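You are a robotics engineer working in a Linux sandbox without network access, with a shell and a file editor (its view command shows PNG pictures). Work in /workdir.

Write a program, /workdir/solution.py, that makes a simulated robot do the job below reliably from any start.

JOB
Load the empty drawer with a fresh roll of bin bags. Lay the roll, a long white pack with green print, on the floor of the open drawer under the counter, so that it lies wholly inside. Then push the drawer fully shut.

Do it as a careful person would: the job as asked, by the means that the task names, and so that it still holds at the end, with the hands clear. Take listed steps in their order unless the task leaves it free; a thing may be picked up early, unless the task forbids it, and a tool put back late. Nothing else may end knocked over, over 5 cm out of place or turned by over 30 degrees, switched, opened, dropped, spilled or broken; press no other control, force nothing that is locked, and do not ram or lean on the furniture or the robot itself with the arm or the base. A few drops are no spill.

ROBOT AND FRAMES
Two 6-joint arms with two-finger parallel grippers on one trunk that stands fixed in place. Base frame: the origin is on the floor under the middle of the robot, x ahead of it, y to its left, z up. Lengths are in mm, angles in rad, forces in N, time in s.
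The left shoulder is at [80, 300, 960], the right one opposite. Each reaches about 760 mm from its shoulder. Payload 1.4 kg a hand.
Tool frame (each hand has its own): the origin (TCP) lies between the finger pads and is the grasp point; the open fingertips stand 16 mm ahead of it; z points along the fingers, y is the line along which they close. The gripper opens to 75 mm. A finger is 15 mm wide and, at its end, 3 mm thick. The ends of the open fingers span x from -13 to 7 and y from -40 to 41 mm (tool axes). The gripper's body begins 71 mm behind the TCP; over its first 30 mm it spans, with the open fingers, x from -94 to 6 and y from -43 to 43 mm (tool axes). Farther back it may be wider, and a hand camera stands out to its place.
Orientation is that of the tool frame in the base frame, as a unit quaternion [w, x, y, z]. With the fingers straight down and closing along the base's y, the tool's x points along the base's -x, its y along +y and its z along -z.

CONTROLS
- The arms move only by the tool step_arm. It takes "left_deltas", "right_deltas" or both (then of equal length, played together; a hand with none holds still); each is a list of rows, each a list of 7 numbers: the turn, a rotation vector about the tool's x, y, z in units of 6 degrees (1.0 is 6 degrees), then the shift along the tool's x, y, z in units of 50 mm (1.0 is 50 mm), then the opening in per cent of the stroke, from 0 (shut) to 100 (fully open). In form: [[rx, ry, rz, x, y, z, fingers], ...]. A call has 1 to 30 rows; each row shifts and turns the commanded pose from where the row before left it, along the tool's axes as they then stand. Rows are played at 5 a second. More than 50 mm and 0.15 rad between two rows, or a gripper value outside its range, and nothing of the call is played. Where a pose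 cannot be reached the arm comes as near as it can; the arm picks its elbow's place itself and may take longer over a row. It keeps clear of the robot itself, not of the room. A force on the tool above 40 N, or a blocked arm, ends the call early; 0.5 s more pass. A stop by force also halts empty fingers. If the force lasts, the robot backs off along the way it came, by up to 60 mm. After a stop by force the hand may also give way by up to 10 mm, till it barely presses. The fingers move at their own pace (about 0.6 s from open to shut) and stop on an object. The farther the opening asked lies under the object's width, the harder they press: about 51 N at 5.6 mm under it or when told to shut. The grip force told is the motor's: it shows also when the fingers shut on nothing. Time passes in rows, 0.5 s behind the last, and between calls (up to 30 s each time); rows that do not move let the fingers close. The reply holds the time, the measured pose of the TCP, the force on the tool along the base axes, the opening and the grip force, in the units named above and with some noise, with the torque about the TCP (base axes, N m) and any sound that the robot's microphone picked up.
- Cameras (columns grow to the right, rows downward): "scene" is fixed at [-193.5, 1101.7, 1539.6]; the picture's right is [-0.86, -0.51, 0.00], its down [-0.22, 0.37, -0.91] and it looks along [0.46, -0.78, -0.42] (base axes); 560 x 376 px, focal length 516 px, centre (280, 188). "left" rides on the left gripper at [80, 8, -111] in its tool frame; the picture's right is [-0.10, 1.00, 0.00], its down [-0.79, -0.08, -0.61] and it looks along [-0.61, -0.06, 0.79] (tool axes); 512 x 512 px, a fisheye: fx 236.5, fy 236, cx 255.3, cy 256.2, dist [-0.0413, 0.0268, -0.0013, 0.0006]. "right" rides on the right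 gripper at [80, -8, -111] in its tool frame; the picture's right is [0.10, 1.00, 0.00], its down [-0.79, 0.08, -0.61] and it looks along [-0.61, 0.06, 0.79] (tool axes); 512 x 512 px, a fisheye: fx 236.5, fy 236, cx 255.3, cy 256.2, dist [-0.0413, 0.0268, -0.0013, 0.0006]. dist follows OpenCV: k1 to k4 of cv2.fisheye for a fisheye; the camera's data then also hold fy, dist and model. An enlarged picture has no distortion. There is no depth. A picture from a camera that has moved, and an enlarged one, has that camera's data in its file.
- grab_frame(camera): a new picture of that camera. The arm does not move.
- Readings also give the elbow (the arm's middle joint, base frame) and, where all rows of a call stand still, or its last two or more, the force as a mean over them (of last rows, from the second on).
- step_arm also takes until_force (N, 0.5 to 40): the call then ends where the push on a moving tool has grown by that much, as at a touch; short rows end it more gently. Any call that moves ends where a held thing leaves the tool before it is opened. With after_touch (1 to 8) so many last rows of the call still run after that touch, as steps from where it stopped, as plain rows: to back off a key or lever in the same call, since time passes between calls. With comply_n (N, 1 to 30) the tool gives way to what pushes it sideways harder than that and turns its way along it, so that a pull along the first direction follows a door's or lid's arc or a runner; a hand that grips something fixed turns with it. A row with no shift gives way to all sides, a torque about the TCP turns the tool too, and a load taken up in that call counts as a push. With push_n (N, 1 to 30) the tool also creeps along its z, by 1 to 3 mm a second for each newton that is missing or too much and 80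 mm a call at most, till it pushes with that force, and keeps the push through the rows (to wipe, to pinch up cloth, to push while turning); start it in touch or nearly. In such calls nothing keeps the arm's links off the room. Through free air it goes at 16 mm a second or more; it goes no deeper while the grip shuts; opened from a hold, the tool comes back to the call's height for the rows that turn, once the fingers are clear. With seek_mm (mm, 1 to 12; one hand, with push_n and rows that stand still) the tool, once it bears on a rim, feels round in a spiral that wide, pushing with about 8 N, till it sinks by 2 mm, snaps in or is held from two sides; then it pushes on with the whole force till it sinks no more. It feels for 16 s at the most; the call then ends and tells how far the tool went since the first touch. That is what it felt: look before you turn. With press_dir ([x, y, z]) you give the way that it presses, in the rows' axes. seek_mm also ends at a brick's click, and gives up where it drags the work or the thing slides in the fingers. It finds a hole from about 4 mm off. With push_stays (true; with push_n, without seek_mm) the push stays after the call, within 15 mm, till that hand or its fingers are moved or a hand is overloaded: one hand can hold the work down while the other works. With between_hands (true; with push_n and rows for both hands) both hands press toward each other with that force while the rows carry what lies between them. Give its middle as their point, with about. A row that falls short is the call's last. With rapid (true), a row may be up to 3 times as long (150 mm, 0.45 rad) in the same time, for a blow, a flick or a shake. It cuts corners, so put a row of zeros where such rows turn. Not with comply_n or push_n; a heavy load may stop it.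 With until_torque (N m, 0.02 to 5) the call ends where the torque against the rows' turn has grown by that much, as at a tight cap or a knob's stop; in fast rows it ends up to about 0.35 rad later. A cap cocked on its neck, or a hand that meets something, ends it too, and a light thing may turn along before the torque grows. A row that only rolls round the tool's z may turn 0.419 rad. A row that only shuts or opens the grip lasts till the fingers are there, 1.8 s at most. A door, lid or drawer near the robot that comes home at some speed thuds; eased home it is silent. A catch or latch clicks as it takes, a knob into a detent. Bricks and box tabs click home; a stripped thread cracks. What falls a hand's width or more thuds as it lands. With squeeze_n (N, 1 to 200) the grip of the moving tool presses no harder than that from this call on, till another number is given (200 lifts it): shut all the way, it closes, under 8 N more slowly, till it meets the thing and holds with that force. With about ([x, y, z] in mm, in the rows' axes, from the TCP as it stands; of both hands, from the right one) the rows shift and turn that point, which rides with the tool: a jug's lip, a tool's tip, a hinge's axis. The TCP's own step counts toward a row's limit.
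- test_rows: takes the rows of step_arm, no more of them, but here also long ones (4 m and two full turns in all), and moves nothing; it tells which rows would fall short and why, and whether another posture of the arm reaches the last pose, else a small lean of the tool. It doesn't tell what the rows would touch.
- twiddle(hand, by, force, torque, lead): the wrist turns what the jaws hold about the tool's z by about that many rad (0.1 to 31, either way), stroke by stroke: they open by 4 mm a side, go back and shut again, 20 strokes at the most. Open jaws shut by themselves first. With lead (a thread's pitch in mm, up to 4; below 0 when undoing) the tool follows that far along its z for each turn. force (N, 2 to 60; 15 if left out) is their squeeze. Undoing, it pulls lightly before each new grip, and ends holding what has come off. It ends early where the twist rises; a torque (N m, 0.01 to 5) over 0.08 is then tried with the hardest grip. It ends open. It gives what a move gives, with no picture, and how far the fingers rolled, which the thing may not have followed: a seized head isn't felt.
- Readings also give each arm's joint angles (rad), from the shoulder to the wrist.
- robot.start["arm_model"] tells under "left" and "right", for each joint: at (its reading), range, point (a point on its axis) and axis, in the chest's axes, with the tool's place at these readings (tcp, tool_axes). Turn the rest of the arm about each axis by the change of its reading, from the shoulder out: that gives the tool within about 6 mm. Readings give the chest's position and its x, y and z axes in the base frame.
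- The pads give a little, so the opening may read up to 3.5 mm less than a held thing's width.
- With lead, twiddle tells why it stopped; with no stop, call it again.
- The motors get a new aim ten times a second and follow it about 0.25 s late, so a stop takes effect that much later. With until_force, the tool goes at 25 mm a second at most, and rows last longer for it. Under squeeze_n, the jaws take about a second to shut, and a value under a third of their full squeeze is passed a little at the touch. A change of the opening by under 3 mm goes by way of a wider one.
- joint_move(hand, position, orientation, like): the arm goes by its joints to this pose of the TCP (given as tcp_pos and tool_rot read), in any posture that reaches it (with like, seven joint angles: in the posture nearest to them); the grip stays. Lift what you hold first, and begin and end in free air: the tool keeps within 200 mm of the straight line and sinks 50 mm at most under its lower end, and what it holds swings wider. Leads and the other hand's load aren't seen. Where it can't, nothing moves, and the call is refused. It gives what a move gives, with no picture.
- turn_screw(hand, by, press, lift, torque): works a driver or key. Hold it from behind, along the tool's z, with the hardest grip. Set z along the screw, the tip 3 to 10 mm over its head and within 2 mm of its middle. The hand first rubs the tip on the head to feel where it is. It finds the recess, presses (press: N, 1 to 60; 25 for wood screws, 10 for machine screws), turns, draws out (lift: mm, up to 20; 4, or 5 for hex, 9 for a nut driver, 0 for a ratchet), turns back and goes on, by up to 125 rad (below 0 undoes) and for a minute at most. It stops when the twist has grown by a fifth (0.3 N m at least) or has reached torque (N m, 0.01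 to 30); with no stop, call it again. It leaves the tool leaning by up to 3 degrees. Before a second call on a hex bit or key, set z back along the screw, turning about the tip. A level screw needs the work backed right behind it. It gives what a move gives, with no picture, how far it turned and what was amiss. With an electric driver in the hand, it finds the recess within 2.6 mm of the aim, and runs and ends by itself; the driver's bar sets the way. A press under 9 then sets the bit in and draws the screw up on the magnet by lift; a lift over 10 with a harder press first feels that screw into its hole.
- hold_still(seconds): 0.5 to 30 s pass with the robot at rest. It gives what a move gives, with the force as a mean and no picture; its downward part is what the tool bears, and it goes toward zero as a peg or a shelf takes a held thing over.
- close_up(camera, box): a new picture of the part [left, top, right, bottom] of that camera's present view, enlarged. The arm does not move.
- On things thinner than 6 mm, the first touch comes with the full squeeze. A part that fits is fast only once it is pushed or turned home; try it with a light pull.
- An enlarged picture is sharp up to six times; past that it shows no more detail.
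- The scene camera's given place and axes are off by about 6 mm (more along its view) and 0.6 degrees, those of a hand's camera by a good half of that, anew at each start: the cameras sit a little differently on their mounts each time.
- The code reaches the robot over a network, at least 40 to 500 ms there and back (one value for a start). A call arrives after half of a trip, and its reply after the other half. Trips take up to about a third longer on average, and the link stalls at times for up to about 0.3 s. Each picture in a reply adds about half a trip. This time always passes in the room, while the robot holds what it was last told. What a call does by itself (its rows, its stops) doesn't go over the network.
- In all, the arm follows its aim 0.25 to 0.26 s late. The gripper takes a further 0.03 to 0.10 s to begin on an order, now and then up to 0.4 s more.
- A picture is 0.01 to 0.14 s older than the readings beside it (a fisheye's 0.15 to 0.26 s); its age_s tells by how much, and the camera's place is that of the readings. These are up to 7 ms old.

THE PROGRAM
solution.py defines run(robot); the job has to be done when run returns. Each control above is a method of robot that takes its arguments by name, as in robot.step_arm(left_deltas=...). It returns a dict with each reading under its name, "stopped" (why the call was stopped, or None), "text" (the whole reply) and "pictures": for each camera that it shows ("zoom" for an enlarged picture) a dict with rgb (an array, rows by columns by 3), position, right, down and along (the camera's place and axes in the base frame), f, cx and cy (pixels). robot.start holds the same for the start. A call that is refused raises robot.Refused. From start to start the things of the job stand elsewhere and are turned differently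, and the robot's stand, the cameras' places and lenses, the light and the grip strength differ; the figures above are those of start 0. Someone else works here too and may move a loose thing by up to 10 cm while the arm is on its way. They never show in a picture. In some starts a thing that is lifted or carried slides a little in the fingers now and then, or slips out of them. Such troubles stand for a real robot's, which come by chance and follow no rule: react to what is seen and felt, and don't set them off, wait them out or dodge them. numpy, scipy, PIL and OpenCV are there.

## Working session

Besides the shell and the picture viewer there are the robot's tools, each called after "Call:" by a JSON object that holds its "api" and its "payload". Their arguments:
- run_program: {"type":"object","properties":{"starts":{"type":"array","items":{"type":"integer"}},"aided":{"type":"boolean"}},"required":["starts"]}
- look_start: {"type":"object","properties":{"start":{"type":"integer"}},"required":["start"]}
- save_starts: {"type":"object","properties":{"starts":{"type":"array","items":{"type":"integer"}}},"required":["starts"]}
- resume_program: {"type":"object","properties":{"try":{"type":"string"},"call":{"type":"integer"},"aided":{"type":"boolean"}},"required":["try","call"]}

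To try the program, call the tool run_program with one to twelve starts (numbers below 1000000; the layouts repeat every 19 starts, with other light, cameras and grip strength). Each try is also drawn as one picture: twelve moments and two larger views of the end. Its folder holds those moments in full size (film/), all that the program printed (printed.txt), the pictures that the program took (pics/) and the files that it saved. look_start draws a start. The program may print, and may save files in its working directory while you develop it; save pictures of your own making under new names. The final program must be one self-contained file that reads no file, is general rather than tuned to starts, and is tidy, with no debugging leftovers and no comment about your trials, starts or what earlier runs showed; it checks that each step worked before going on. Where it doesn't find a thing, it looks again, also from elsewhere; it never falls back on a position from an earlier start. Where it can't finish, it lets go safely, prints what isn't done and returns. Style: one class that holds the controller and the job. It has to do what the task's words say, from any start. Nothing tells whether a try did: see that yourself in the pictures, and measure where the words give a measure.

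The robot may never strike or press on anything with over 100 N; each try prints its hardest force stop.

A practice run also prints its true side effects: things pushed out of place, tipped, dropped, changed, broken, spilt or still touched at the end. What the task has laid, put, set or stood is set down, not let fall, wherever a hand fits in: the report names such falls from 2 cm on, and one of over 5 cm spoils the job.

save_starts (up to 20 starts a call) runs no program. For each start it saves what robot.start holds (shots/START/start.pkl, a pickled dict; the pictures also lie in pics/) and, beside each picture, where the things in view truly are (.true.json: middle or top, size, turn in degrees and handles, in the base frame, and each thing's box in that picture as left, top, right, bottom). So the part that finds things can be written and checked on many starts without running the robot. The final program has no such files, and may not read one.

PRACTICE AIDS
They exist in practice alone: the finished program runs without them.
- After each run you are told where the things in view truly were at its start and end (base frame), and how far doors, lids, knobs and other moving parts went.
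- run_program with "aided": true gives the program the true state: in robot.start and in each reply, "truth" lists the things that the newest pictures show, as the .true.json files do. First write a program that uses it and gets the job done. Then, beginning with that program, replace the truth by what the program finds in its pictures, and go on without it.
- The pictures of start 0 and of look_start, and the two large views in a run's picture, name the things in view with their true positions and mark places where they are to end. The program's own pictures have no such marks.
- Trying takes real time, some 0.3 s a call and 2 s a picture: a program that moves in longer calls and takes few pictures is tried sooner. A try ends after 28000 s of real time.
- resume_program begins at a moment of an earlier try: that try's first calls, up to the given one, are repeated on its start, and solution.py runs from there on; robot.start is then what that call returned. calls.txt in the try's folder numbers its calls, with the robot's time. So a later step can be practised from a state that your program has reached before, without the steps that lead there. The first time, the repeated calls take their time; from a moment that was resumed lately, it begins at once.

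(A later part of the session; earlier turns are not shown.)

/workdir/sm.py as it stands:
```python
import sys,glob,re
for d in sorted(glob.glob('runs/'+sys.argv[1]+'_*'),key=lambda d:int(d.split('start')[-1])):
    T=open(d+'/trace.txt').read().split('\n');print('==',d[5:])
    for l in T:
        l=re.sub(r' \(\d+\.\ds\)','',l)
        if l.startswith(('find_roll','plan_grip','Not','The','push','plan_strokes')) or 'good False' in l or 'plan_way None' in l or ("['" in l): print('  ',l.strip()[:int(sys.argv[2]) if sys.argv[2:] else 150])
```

```bash
cd /workdir && python3 sm.py 006
```

```text
== 006_start2
   find_roll [ -49.4 -146.8  937. ] head 179.9 score 0.85 | true [ -50. -146.  937.] head 180.0 tilt 2
   plan_grip [ -1.  33. -21.   0.]
   find_roll [-38.2 -95.2 937. ] head 0.0 score 0.95 | true [-35. -91. 937.] head 1.0 tilt 2
   find_roll [-38.  -95.4 937. ] head 0.3 score 0.95 | true [-35. -91. 937.] head 1.0 tilt 2
   plan_grip [ -1.  40. -21.   0.]
   find_roll [-37.3 -91.1 937. ] head 179.8 score 0.95 | true [-35. -91. 937.] head 1.0 tilt 2
   find_roll [-38.8 -91.1 937. ] head 176.5 score 0.85 | true [-35. -91. 937.] head 1.0 tilt 2
   #24 step n=11 t=51.0 K [ 70.1   4.3 808. ] F [-1.2, -0.7, -0.3] gap 48.5 {'until_force': 8} ['stopped in row 11 (left hand): the force on the tool cha
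   find_roll [ 63.6   3.4 795. ] head 178.2 score 0.75 | true [ 66.   6. 794.] head 180.0 tilt 2
   plan_strokes [([-16.0, 152.0, 781.0], [-0.93, 0.34, -0.17], 0, 23.8)]
   #35 step n=30 t=89.7 K [ 24.  156.7 775.6] F [-3.2, 0.1, 1.3] gap 0.0 {'until_force': 18} ['stopped in row 22 (left hand): the force on the tool chang
   #36 step n=8 t=91.3 K [ 19.1 159.5 776.8] F [4.9, -1.8, -1.1] gap 0.0 {'until_force': 20} ['stopped in row 3 (left hand): the force on the tool change
   #37 step n=8 t=94.0 K [-12.6 154.9 776.8] F [5.6, -0.8, -2.4] gap 0.0 {'until_force': 24} ['heard: click', 'stopped in row 5 (left hand): the force on
   push (np.True_, 'xy 630 436 head 225.0 slide 0.0 twist [-0.2 -1.1 -2.4] shift [-1.2 -1.2  1.8] | true 631 435 slide 0')
   The roll lies in the drawer, and the drawer is shut.
== 006_start4
   find_roll [ -51.5 -144.8  937. ] head 0.6 score 0.86 | true [ -50. -147.  937.] head 180.0 tilt 2
   plan_grip [ -1.  33. -21.   0.]
   find_roll [ -60.8 -191.   937. ] head 2.2 score 0.74 | true [ -50. -207.  937.] head 180.0 tilt 2
   find_roll [ -59.9 -193.9  937. ] head 1.9 score 0.73 | true [ -50. -207.  937.] head 180.0 tilt 2
   plan_grip [  1.  26. -21.   0.]
   find_roll [ -55.4 -206.6  937. ] head 1.7 score 0.82 | true [ -50. -207.  937.] head 180.0 tilt 2
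   find_roll [ -57.1 -206.2  937. ] head 2.3 score 0.78 | true [ -50. -207.  937.] head 180.0 tilt 2
   #24 step n=11 t=51.9 K [ 71.1 -29.1 800.8] F [0.4, 0.7, 1.0] gap 48.9 {'until_force': 8} ['stopped in row 11 (left hand): the force on the tool change
   find_roll [ 65.2 -29.  795. ] head 179.6 score 0.73 | true [ 64. -28. 794.] head 180.0 tilt 2
   plan_strokes [([-16.0, 152.0, 781.0], [-0.93, 0.34, -0.17], 0, 23.8)]
   look #34 good False matched 0 xy 633 443 head 227.5 slide 281.2 twist [ 2.2  1.  -2.3] shift [ -2.4   1.1 -12.1] | true 632 435 slide 280
   #35 step n=30 t=89.1 K [  9.3 157.3 785.7] F [3.1, -1.4, -1.4] gap 0.1 {'until_force': 18} ['heard: click', 'stopped in row 24 (left hand): the force 
   #36 step n=7 t=90.4 K [  9.4 156.2 779.7] F [4.7, -0.8, -1.9] gap 0.1 {'until_force': 20} ['stopped in row 3 (left hand): the force on the tool change
   #37 step n=7 t=91.7 K [  8.8 155.7 773.1] F [6.0, -0.4, -2.1] gap 0.1 {'until_force': 24} ['stopped in row 3 (left hand): the force on the tool change
   push (np.True_, 'xy 633 443 head 227.5 slide 0.0 twist [ 2.2  1.  -2.3] shift [ -2.4   1.1 -12.1] | true 631 435 slide -0')
   The roll lies in the drawer, and the drawer is shut.
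== 006_start9
   find_roll [-22.5 -45.5 937. ] head 172.1 score 0.87 | true [-24. -43. 937.] head 173.0 tilt 2
   plan_grip [ -1.  33. -14.   0.]
   find_roll [-25.3 -46.8 937. ] head 172.7 score 0.92 | true [-24. -43. 937.] head 173.0 tilt 2
   find_roll [-26.7 -48.  937. ] head 172.5 score 0.88 | true [-24. -43. 937.] head 173.0 tilt 2
   #19 step n=11 t=40.7 K [ 72.5 -26.5 798.2] F [1.4, 0.0, 0.0] gap 49.1 {'until_force': 8} ['stopped in row 11 (left hand): the force on the tool change
   find_roll [ 73.1 -26.8 795. ] head 179.0 score 0.81 | true [ 73. -21. 794.] head 0.0 tilt 2
   plan_strokes [([-19.0, -217.0, 791.0], [-0.77, -0.28, -0.57], 0, 20.9)]
   look #29 good False matched 46 xy 630 222 head 225.9 slide 279.3 twist [-1.8  3.   0.9] shift [-0.  -0.3 -4.9] | true 632 223 slide 280
   #30 step n=30 t=81.5 K [ -23.8 -221.6  789.6] F [0.9, -1.3, 0.8] gap 0.0 {'until_force': 18} ['heard: click', 'stopped in row 29 (left hand): the forc
   push (np.True_, 'xy 630 222 head 225.9 slide 0.0 twist [-1.8  3.   0.9] shift [-0.  -0.3 -4.9] | true 631 223 slide -0')
   The roll lies in the drawer, and the drawer is shut.
== 006_start11
   find_roll [-35.6 -58.5 937. ] head 168.9 score 0.85 | true [-36. -48. 937.] head 174.0 tilt 2
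   plan_grip [ -1.  47. -21.  18.]
   find_roll [-32.5 -61.7 937. ] head 172.1 score 0.85 | true [-36. -48. 937.] head 174.0 tilt 2
   find_roll [-35.9 -62.3 937. ] head 167.3 score 0.63 | true [-36. -48. 937.] head 174.0 tilt 2
   #19 step n=11 t=40.8 K [ 78.1   9.5 800.2] F [2.9, -0.7, -0.3] gap 48.9 {'until_force': 8} ['stopped in row 8 (left hand): the force on the tool chang
   find_roll [ 73.4  33.5 795. ] head 179.8 score 0.72 | true [ 75.  40. 794.] head 1.0 tilt 2
   plan_strokes [([-15.0, -223.0, 787.0], [-0.94, 0.0, -0.34], 0, 24.3)]
   #30 step n=30 t=77.9 K [ -14.9 -226.7  785.8] F [-0.3, 0.1, 0.7] gap 0.0 {'until_force': 18} ['heard: click', 'stopped in row 27 (left hand): the forc
   push (np.True_, 'xy 713 287 head 224.6 slide 0.0 twist [-1.3 -2.2 -0.2] shift [0.7 1.1 8.7] | true 702 293 slide -0')
   The roll lies in the drawer, and the drawer is shut.
== 006_start15
   find_roll [ -35.5 -192.3  937. ] head 172.2 score 0.88 | true [ -43. -185.  937.] head 174.0 tilt 2
   plan_grip [-1. 19. -7.  0.]
   find_roll [ -45.4 -191.6  937. ] head 173.4 score 0.92 | true [ -43. -185.  937.] head 174.0 tilt 2
   find_roll [ -43.7 -186.7  937. ] head 173.7 score 0.86 | true [ -43. -185.  937.] head 174.0 tilt 2
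   #20 step n=11 t=39.7 K [124.7 -61.5 796.7] F [2.3, -0.5, -0.1] gap 49.5 {'until_force': 8} ['stopped in row 9 (left hand): the force on the tool chang
   find_roll [128.  -63.6 795. ] head 1.3 score 0.73 | true [126. -38. 794.] head 1.0 tilt 2
   plan_strokes [([-20.0, -75.0, 856.0], [-0.77, 0.28, -0.57], 65, 19.4)]
   look #30 good False matched 39 xy 576 168 head 231.3 slide 280.2 twist [-3.7 -4.2 -6.8] shift [ 0.2 -0.7  2.3] | true 561 152 slide 280
   push (np.False_, 'xy 576 168 head 231.3 slide 78.1 twist [-3.7 -4.2 -6.8] shift [ 0.2 -0.7  2.3] | true 561 152 slide 70')
   plan_strokes [([-16.0, -162.0, 788.0], [-0.94, 0.0, -0.34], 0, 24.3)]
   look #39 good False matched 8 xy 576 169 head 231.5 slide 72.8 twist [-3.3 -3.7 -9.1] shift [-0.1 -0.7  0.6] | true 561 152 slide 70
   #40 step n=13 t=97.5 K [ -18.9 -162.1  774.8] F [-2.8, 1.7, 1.5] gap 0.0 {'until_force': 18} ['heard: click', 'stopped in row 12 (left hand): the forc
   push (np.True_, 'xy 576 169 head 231.5 slide 0.0 twist [-3.3 -3.7 -9.1] shift [-0.1 -0.7  0.6] | true 561 152 slide -0')
   The roll lies in the drawer, and the drawer is shut.
== 006_start17
   find_roll [ -49.  -170.1  937. ] head 0.3 score 0.92 | true [ -50. -168.  937.] head 180.0 tilt 2
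   plan_grip [-1. 26. -7.  0.]
   find_roll [ -52.6 -165.9  937. ] head 0.7 score 0.79 | true [ -50. -168.  937.] head 180.0 tilt 2
   find_roll [ -55.3 -166.4  937. ] head 2.7 score 0.74 | true [ -50. -168.  937.] head 180.0 tilt 2
   #20 step n=11 t=40.9 K [119.7 -25.4 795. ] F [2.2, -0.9, -1.7] gap 49.4 {'until_force': 8} ['stopped in row 10 (left hand): the force on the tool chan
   look #25 good False matched 15 xy 624 79 head 223.3 slide 284.1 twist [ 2.3  2.3 -0.8] shift [ 2.1  0.2 -6.8] | true 632 81 slide 280
   find_roll [122.6 -26.5 795. ] head 0.5 score 0.78 | true [121. -38. 794.] head 180.0 tilt 2
   plan_strokes [([-17.0, -78.0, 850.0], [-0.88, 0.32, -0.34], 65, 19.5)]
   push (np.False_, 'xy 624 80 head 223.4 slide 78.4 twist [0.8 2.1 0. ] shift [ 2.   0.3 -3.9] | true 631 81 slide 73')
   plan_strokes [([-16.0, -162.0, 788.0], [-0.94, 0.0, -0.34], 0, 24.3)]
   #40 step n=14 t=93.1 K [  -9.7 -167.7  792.8] F [-0.5, -2.0, 0.5] gap 0.1 {'until_force': 18} ['heard: click', 'stopped in row 11 (left hand): the for
   push (np.True_, 'xy 622 79 head 223.3 slide 0.0 twist [1.6 2.  1.2] shift [  3.2   0.3 -10. ] | true 631 81 slide -0')
   The roll lies in the drawer, and the drawer is shut.
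```

```bash
cd /workdir && ls && wc -l job.py dev.py && sed -n 1,420p job.py
```

```text
cal.pkl
cal.py
cal2.py
col.py
data.py
dev.py
explore1.py
job.py
kin.py
meas.py
mk.py
mont.py
my
pics
runs
shots
sm.py
solution.py
start0
t1.py
t10.py
t11.py
t12.py
t13.py
t2.py
t3.py
t4.py
t5.py
t6.py
t7.py
t8.py
t9.py
tab.py
vis.py
  943 job.py
   65 dev.py
 1008 total
"""Lay the roll of bin bags in the open drawer, then push the drawer shut.

A box model of the counter and the drawer is fitted to every picture of the hand camera. The fit
tells where the furniture stands, how far the drawer is out and by how much the hand's readings
are off. Poses are planned in the counter frame: u points out of the counter's front edge, v runs
along that edge from the drawer's middle, z is the height over the floor. Lengths are in mm.
"""
from itertools import product
from types import SimpleNamespace

import cv2
import numpy as np
from scipy.ndimage import uniform_filter1d
from scipy.optimize import least_squares
from scipy.spatial.transform import Rotation

OUT, ALONG, UP = np.eye(3)
FINGERS_DOWN = np.diag([-1.0, 1.0, -1.0])
OPEN, SHUT = 75.0, 0.0
FINGERTIP = np.array([-3.0, 0.0, 16.0])
HAND_CAMERA = np.array([80.0, 0.0, -111.0])

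COUNTER_TOP = 910.0
DRAWER_FLOOR = 768.0
DRAWER_RIM = 845.0
DRAWER_HALF_WIDTH = 236.0
FRONT_FACE = -30.0          # u of the shut drawer's outer face
FRONT_WALL = -60.0          # u of the shut drawer's inner front wall
ROLL_HALF_LENGTH = 95.0
ROLL_RADIUS = 27.0

STANDOFF = 75.0             # the last look at the roll is from so far back
LIFT = 38.0
WITHDRAWAL = 45.0           # opened fingers go back so far, and then rise
RISE = 70.0
RUN_UP = 30.0               # a push begins so far before the drawer's front
OVERTRAVEL = 40.0           # and the last one aims so far beyond its shut place

# Tone of a surface: how warm its colour is beside white.
TONE = np.array([2.0, 0.6])
WHITE, ROOM, WARM, UNKNOWN = 0.0, 0.48, 1.0, np.nan

# The estimate: the counter frame's x, y and heading in the base frame, how far the drawer is out,
# and the turn (tool axes) and shift (base axes) from the hand's read pose to its true one.
HEADING, SLIDE, TWIST, SHIFT = 2, 3, slice(4, 7), slice(7, 10)
FIRST_DOUBT = np.array([60, 60, 0.2, 40, 0.05, 0.05, 0.05, 5, 5, 5])


def turn(vector):
    """Rotation matrices of rotation vectors."""
    vector = np.asarray(vector, float)
    return Rotation.from_rotvec(vector.reshape(-1, 3)).as_matrix().reshape(vector.shape + (3,))


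def turn_about(axis, angle):
    """Rotation matrices about one axis."""
    return turn(np.asarray(angle, float)[..., None] * axis)


def turn_vector(matrix):
    """Rotation vectors of rotation matrices."""
    return Rotation.from_matrix(matrix.reshape(-1, 3, 3)).as_rotvec().reshape(matrix.shape[:-1])


def attitude(bearing, lean, spin):
    """Tool axes: the fingers lean from straight down toward a bearing and spin about themselves."""
    return turn_about(UP, bearing) @ turn_about(ALONG, -lean) @ FINGERS_DOWN @ turn_about(UP, spin)


def unit(vector):
    return vector / (np.linalg.norm(vector, axis=-1, keepdims=True) + 1e-12)


def grid(*ranges):
    """All combinations of the ranges' values, as one array for each range."""
    return [axis.ravel().astype(float) for axis in np.meshgrid(*ranges, indexing="ij")]


def shortfall(value, wanted):
    """A cost that grows as a value falls below what is wanted."""
    return np.clip(1 - value / wanted, 0, None) ** 2


def furniture(slide):
    """Boxes (tone, low corner, high corner): the counter, the drawer's five parts, the rest."""
    back = slide + FRONT_WALL + 12
    return [
        (WARM, (-620, -305, 880), (0, 305, COUNTER_TOP)),
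        (WARM, (back, -278, 735), (slide + FRONT_FACE, 278, 875)),
        (WHITE, (-500, -249, 766), (back, 249, DRAWER_FLOOR)),
        (WHITE, (-500, -249, 766), (back, -DRAWER_HALF_WIDTH, DRAWER_RIM)),
        (WHITE, (-500, DRAWER_HALF_WIDTH, 766), (back, 249, DRAWER_RIM)),
        (WHITE, (back - 12, -249, 766), (back, 249, DRAWER_RIM)),
        (WHITE, (-620, -1065, 0), (2, -305, 908)),                   # range
        (UNKNOWN, (0, -1040, 720), (69, -330, 790)),                 # oven handle
        (UNKNOWN, (-600, -305, 0), (FRONT_FACE, 300, 732)),          # cupboard
        (UNKNOWN, (-600, -305, 0), (-49, -250, 880)),
        (UNKNOWN, (-600, 250, 0), (-49, 305, 880)),
    ]


def obstacles(slide, loose_things):
    """Low and high corners of all that the arm keeps clear of."""
    boxes = [box[1:] for box in furniture(slide)] + [
        ((slide + FRONT_FACE, -100, 797), (slide + 14, 100, 811)),   # drawer handle
        ((0, -1040, 825), (36, -355, 888)),                          # knobs
        ((-600, -1030, 900), (-31, -350, 957)),                      # grates
        ((-620, 310, 0), (1500, 400, 2500)),                         # wall
    ]
    if loose_things:
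        boxes.append(((-620, -305, COUNTER_TOP), (-10, 305, COUNTER_TOP + 2 * ROLL_RADIUS)))
    return np.array(boxes, float).transpose(1, 0, 2)


def box_distance(points, low, high):
    """Distance from each point to the nearest box."""
    outside = np.maximum(low - points[..., None, :], points[..., None, :] - high)
    return np.linalg.norm(np.clip(outside, 0, None), axis=-1).min(-1)


def first_hit(boxes, eye, rays):
    """Tone and distance of what each ray meets first."""
    tones, low, high = (np.array(column, float) for column in zip(*boxes))
    scale = 1 / np.where(np.abs(rays) < 1e-9, 1e-9, rays)[:, None]
    to_low, to_high = (low - eye) * scale, (high - eye) * scale
    enter, leave = np.minimum(to_low, to_high).max(2), np.maximum(to_low, to_high).min(2)
    distance = np.where((enter < leave) & (enter > 0), enter, np.inf)
    nearest = distance.min(1)
    return np.where(np.isfinite(nearest), tones[distance.argmin(1)], ROOM), nearest


def to_pixels(picture, rays):
    """Where rays, given in the camera's axes, fall in a fisheye picture."""
    radius = np.hypot(rays[..., 0], rays[..., 1]) + 1e-9
    angle = np.arctan2(radius, rays[..., 2])
    scale = angle * np.polyval([*picture["dist"][::-1], 1], angle ** 2) / radius
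    return np.stack([picture["cx"] + picture["f"] * scale * rays[..., 0],
                     picture["cy"] + picture["fy"] * scale * rays[..., 1]], -1)


def to_rays(picture, pixels):
    """Unit rays, in the camera's axes, through pixels of a fisheye picture."""
    flat = (pixels - [picture["cx"], picture["cy"]]) / [picture["f"], picture["fy"]]
    angles = np.linspace(0, 1.6, 200)
    radii = angles * np.polyval([*picture["dist"][::-1], 1], angles ** 2)
    angle = np.interp(np.linalg.norm(flat, axis=-1), radii, angles)[:, None]
    return np.hstack([unit(flat) * np.sin(angle), np.cos(angle)])


def sample(image, pixels):
    """The image's values at an array of pixels; zero outside the image."""
    pixels = pixels.astype(np.float32)
    parts = [cv2.remap(image, pixels[first:first + 30000], None, cv2.INTER_LINEAR)
             for first in range(0, len(pixels), 30000)]
    return np.concatenate(parts)


def roll_shape():
    """Points whose hull is the roll: a round body and two flat ends, its length along x."""
    x, angle = grid((-64, 64), np.radians(np.arange(0, 360, 30)))
    body = np.column_stack([x, 25.5 * np.cos(angle), 24 * np.sin(angle)])
    ends = np.column_stack(grid((-ROLL_HALF_LENGTH, ROLL_HALF_LENGTH), (-25, 25), 0))
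    return np.vstack([body, ends])


def roll_extent(axis):
    """How far a lying roll reaches from its centre along u, v and z."""
    return ROLL_HALF_LENGTH * np.abs(axis) + ROLL_RADIUS * np.abs(axis[..., [1, 0, 2]])


def roll_change(roll, other):
    """How far two sightings of the roll differ, in what matters to a grip."""
    shift = other.centre - roll.centre
    return np.linalg.norm(np.r_[shift - 0.5 * (shift @ roll.axis) * roll.axis,
                                100 * np.cross(roll.axis, other.axis)])


def hand_balls(gap):
    """Balls (x, y, z, radius) that cover the hand, in the tool frame; the fingertips come first."""
    half = gap / 2
    tips = [(-3, half, 8, 10), (-3, -half, 8, 10)]
    sides = [(-3, half + 6, -25, 10), (-35, half + 6, -25, 10), (-3, half + 12, -60, 11),
             (-78, half + 12, -60, 11), (-5, 34, -80, 13), (-83, 34, -80, 13)]
    middle = [(-80, 0, -95, 16), (-43, 0, -115, 33), (-43, 0, -165, 35), (40, 0, -125, 12),
              (86, 0, -119, 26)]
    return np.array(tips + sides + [(x, -y, z, r) for x, y, z, r in sides] + middle, float)


def hand_hulls(gap):
    """Convex point sets, in the tool frame, that cover the hand in its own camera's view."""
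    half = gap / 2
    finger = np.array([(7, half, 16), (-13, half, 16), (7, half + 4, 16), (7, half, -70),
                       (7, half + 22, -62), (-90, half + 22, -62), (-90, half, -62)])
    return [finger, finger * [1, -1, 1],
            np.array(list(product((-94, 6), (-46, 46), (-66, -88))), float),
            np.array(list(product((-70, -14), (-28, 28), (-80, -170))), float)]


class DrawerLoader:
    """Controls the robot and does the job. A step that cannot be done raises RuntimeError."""

    def __init__(self, robot):
        self.robot = robot
        self.readings = robot.start
        self.hand = "left"
        self.aim = self.read_pose()
        self.gap = OPEN
        self.white = None
        self.warmth = None
        self.estimate = None
        self.doubt = None
        self.sounds = ""

    # ---- readings and frames ----

    def call(self, control, **arguments):
        """Use a control that gives readings, and keep them."""
        self.readings = getattr(self.robot, control)(**arguments)
        self.sounds += self.readings.get("heard", "")
        return self.readings

    def reading(self, name, hand=None):
        return np.array(self.readings[f"{hand or self.hand}_{name}"], float)

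    def read_pose(self, hand=None):
        """The tool's pose in the base frame, as the motors tell it."""
        quaternion = np.roll(self.reading("tool_rot", hand), -1)
        return self.reading("tcp_pos", hand), Rotation.from_quat(quaternion).as_matrix()

    def to_counter(self, points, estimate=None):
        """Points of the base frame in the counter frame."""
        estimate = self.estimate if estimate is None else estimate
        return (points - [*estimate[:2], 0]) @ turn_about(UP, estimate[HEADING])

    def to_true(self, position, axes, estimate=None):
        """The true pose in the counter frame that goes with a read pose."""
        estimate = self.estimate if estimate is None else estimate
        return (self.to_counter(position + estimate[SHIFT], estimate),
                turn_about(UP, -estimate[HEADING]) @ axes @ turn(estimate[TWIST]))

    def to_read(self, position, axes):
        """The read pose that goes with a true pose in the counter frame."""
        heading = turn_about(UP, self.estimate[HEADING])
        return (position @ heading.T + [*self.estimate[:2], 0] - self.estimate[SHIFT],
                heading @ axes @ turn(-self.estimate[TWIST]))

    def pose(self):
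        return self.to_true(*self.read_pose())

    # ---- kinematics and clearance ----

    def forward(self, angles, hand=None):
        """Tool poses, joint places and joint axes for rows of joint angles."""
        model = self.robot.start["arm_model"][hand or self.hand]
        chest = np.array(self.robot.start["chest position"])
        rotation, offset = np.tile(np.eye(3), (len(angles), 1, 1)), np.zeros((len(angles), 3))
        places, directions = [], []
        for change, point, axis in zip((angles - model["at"]).T, model["point"], model["axis"]):
            point, axis = chest + point, unit(np.array(axis))
            places.append(rotation @ point + offset)
            directions.append(rotation @ axis)
            rotation = rotation @ turn_about(axis, change)
            offset = places[-1] - rotation @ point
        tool = Rotation.from_matrix(np.transpose(model["tool_axes"])).as_matrix()
        return (rotation @ (chest + model["tcp"]) + offset, rotation @ tool,
                np.stack(places, 1), np.stack(directions, 1))

    def inverse(self, positions, axes):
        """Joint angles for read poses, and their slack to the limits (below 0: out of reach)."""
        model = self.robot.start["arm_model"][self.hand]
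        low, high = np.transpose(model["range"])
        reach = positions - model["point"][0]
        angles = np.tile([0, 0.4, 0, 1.5, 0.7, np.pi / 2, 0], (len(positions), 1))
        angles[:, 0] = np.arctan2(reach[:, 1], reach[:, 0]) * model["axis"][0][2]
        for _ in range(16):
            at, at_axes, places, directions = self.forward(angles)
            miss = np.hstack([positions - at, 200 * turn_vector(axes @ at_axes.swapaxes(1, 2))])
            effect = np.dstack([np.cross(directions, at[:, None] - places), 200 * directions])
            pull = np.linalg.solve(effect.swapaxes(1, 2) @ effect + 50 * np.eye(6), miss[..., None])
            step = (effect @ pull)[..., 0]
            step /= np.maximum(1, np.abs(step).max(1, keepdims=True) / 0.5)
            angles = np.clip(angles + step, low, high)
        stretched = np.array([0, 0, 0, 0.35, 0, 0, 0])
        slack = np.minimum(angles - low - stretched, high - angles)[:, high > low].min(1)
        return angles, np.where(np.linalg.norm(miss, axis=1) < 1, slack, -1)

    def arm_balls(self, angles, gap, hand=None):
        """Centres (base frame) and radii of balls that cover the hand and the forearm."""
        position, axes, places, directions = self.forward(angles, hand)
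        if hand is None:
            position, axes = position + self.estimate[SHIFT], axes @ turn(self.estimate[TWIST])
        balls = hand_balls(gap)
        centres = position[:, None] + balls[:, :3] @ axes.swapaxes(1, 2)
        outward = unit(places[:, 5] - position - axes @ [-43, 0, -167])
        links = [places[:, 5] + 25 * outward, *np.linspace(places[:, 3], places[:, 4], 4)]
        return np.hstack([centres, np.stack(links, 1)]), np.r_[balls[:, 3], np.full(5, 42)]

    def clearance(self, angles, gap, slide=None, at_work=True):
        """The arm's least distance to the room and to the rest of the robot.

        At work the fingertips may touch things; on the way they also keep above the counter's.
        """
        centres, radii = self.arm_balls(angles, gap)
        if at_work:
            centres, radii = centres[:, 2:], radii[2:]
        slide = self.estimate[SLIDE] if slide is None else slide
        room = box_distance(self.to_counter(centres), *obstacles(slide, not at_work))
        trunk = box_distance(centres, np.array([[-100, -435, 800], [-100, -80, 0]]),
                             np.array([[155, 435, 866], [60, 80, 1700]]))
        idle = "right" if self.hand == "left" else "left"
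        others, sizes = self.arm_balls(self.reading("joint angles", idle)[None], OPEN, idle)
        other_arm = (np.linalg.norm(centres[:, :, None] - others, axis=-1) - sizes).min(-1)
        return (np.minimum(room, np.minimum(trunk, other_arm) - 15) - radii).min(1)

    def assess(self, stations, axes, gap, slide=None):
        """Least joint slack and clearance of each attitude over its true positions at the stations."""
        slack, clear = np.full((2, len(axes)), np.inf)
        for positions in stations:
            alive = np.flatnonzero(slack > 0)
            if len(alive):
                angles, more = self.inverse(*self.to_read(positions[alive], axes[alive]))
                slack[alive] = np.minimum(slack[alive], more)
                clear[alive] = np.minimum(clear[alive], self.clearance(angles, gap, slide))
        return slack, clear

    # ---- motion ----

    def follow(self, positions, axes, **options):
        """Lead the commanded pose through read poses; tell whether all rows were played."""
        for first in range(0, len(positions), 30):
            at, at_axes = self.aim
            rows = []
            for position, goal_axes in zip(positions[first:first + 30], axes[first:first + 30]):
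                twist = turn_vector(at_axes.T @ goal_axes)
                shift = at_axes.T @ (position - at)
                twist *= min(1, 0.14 / (np.linalg.norm(twist) + 1e-9))
                shift *= min(1, 48 / (np.linalg.norm(shift) + 1e-9))
                rows.append([*(np.degrees(twist) / 6), *(shift / 50), 100 * self.gap / OPEN])
                at, at_axes = at + at_axes @ shift, at_axes @ turn(twist)
            reply = self.call("step_arm", **{f"{self.hand}_deltas": np.array(rows).tolist()}, **options)
            if reply["stopped"] or "out of reach" in reply["text"]:
                self.aim = self.read_pose()
                return False
            self.aim = at, at_axes
        return True

    def glide_read(self, position, axes, step=20.0, **options):
        """Go straight to a read pose, by about one step a row, with a soft start and end."""
        at, at_axes = self.aim
        twist = turn_vector(at_axes.T @ axes)
        count = int(max(np.linalg.norm(position - at) / step, np.linalg.norm(twist) / 0.07)) + 2
        shares = np.linspace(0, 1, count + 1)[1:, None]
        shares -= 0.1 * np.sin(2 * np.pi * shares)
        return self.follow(at + shares * (position - at), at_axes @ turn(shares * twist), **options)

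    def glide(self, position, axes, step=20.0, **options):
        """Go straight to a true pose."""
        return self.glide_read(*self.to_read(position, axes), step, **options)

    def swing(self, *waypoints):
        """Go by the joints through rows of joint angles."""
        for angles in waypoints:
            start = self.reading("joint angles")
            count = int(np.abs(angles - start).max() / 0.055) + 2
            positions, axes = self.forward(np.linspace(start, angles, count + 1)[1:])[:2]
            if not self.follow(positions, axes):
                return False
        return True

    def travel(self, position, axes):
        """Go through free air to a true pose, on a short way that keeps clear; tell if it did."""
        for _ in range(3):
            start = self.reading("joint angles")
            goal, slack = self.inverse(*self.to_read(position[None], axes[None]))
            if slack[0] < 0:
                return False
            way = self.plan_way(start, goal[0])
            if way is None:
                return False
            if self.swing(*way) and np.linalg.norm(self.pose()[0] - position) < 25:
                return True
        return False

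    def plan_way(self, start, goal):
        """Waypoints between two rows of joint angles, or None where no way is clear."""
        def least_clearance(ways):
            legs = np.linspace(ways[:, :-1], ways[:, 1:], 14, axis=2)
            clear = self.clearance(legs.reshape(-1, 7), self.gap, at_work=False)
            return clear.reshape(len(ways), -1).min(1)

        wanted = min(35, self.clearance(np.array([start, goal]), self.gap, at_work=False).min() - 3)
        if least_clearance(np.array([[start, goal]]))[0] >= wanted:
            return [goal]
        low, high = np.transpose(self.robot.start["arm_model"][self.hand]["range"])
        margin = np.minimum(0.1, (high - low) / 2)
        random = np.random.default_rng(0)
        best = np.linspace(start, goal, 4)
        for spread in (0.4, 0.3, 0.2, 0.1):
            ways = np.tile(best, (120, 1, 1))
            ways[1:, 1:3] += random.normal(0, spread, (119, 2, 7)) * random.random((119, 1, 1))
            ways[:, 1:3] = np.clip(ways[:, 1:3], low + margin, high - margin)
            clear = least_clearance(ways)
            length = np.linalg.norm(np.diff(ways, axis=1), axis=2).sum(1)
            choice = np.argmin(length + 0.3 * np.clip(wanted - clear, 0, None))
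            best, best_clear = ways[choice], clear[choice]
        return list(best[1:]) if best_clear >= min(wanted - 4, 12) else None

    def set_fingers(self, gap):
        self.gap = gap
        self.call("step_arm", **{f"{self.hand}_deltas": [[0] * 6 + [100 * gap / OPEN]] * 5})

    def grips_roll(self):
        return self.gap == SHUT and 1.2 * ROLL_RADIUS < self.reading("finger_gap") < 2.4 * ROLL_RADIUS

    # ---- seeing the furniture ----

    def take_view(self):
        """A new picture of the hand camera, with the maps that are read from it."""
        self.call("hold_still", seconds=0.5)
        picture = self.robot.grab_frame(camera=self.hand)["pictures"][self.hand]
```

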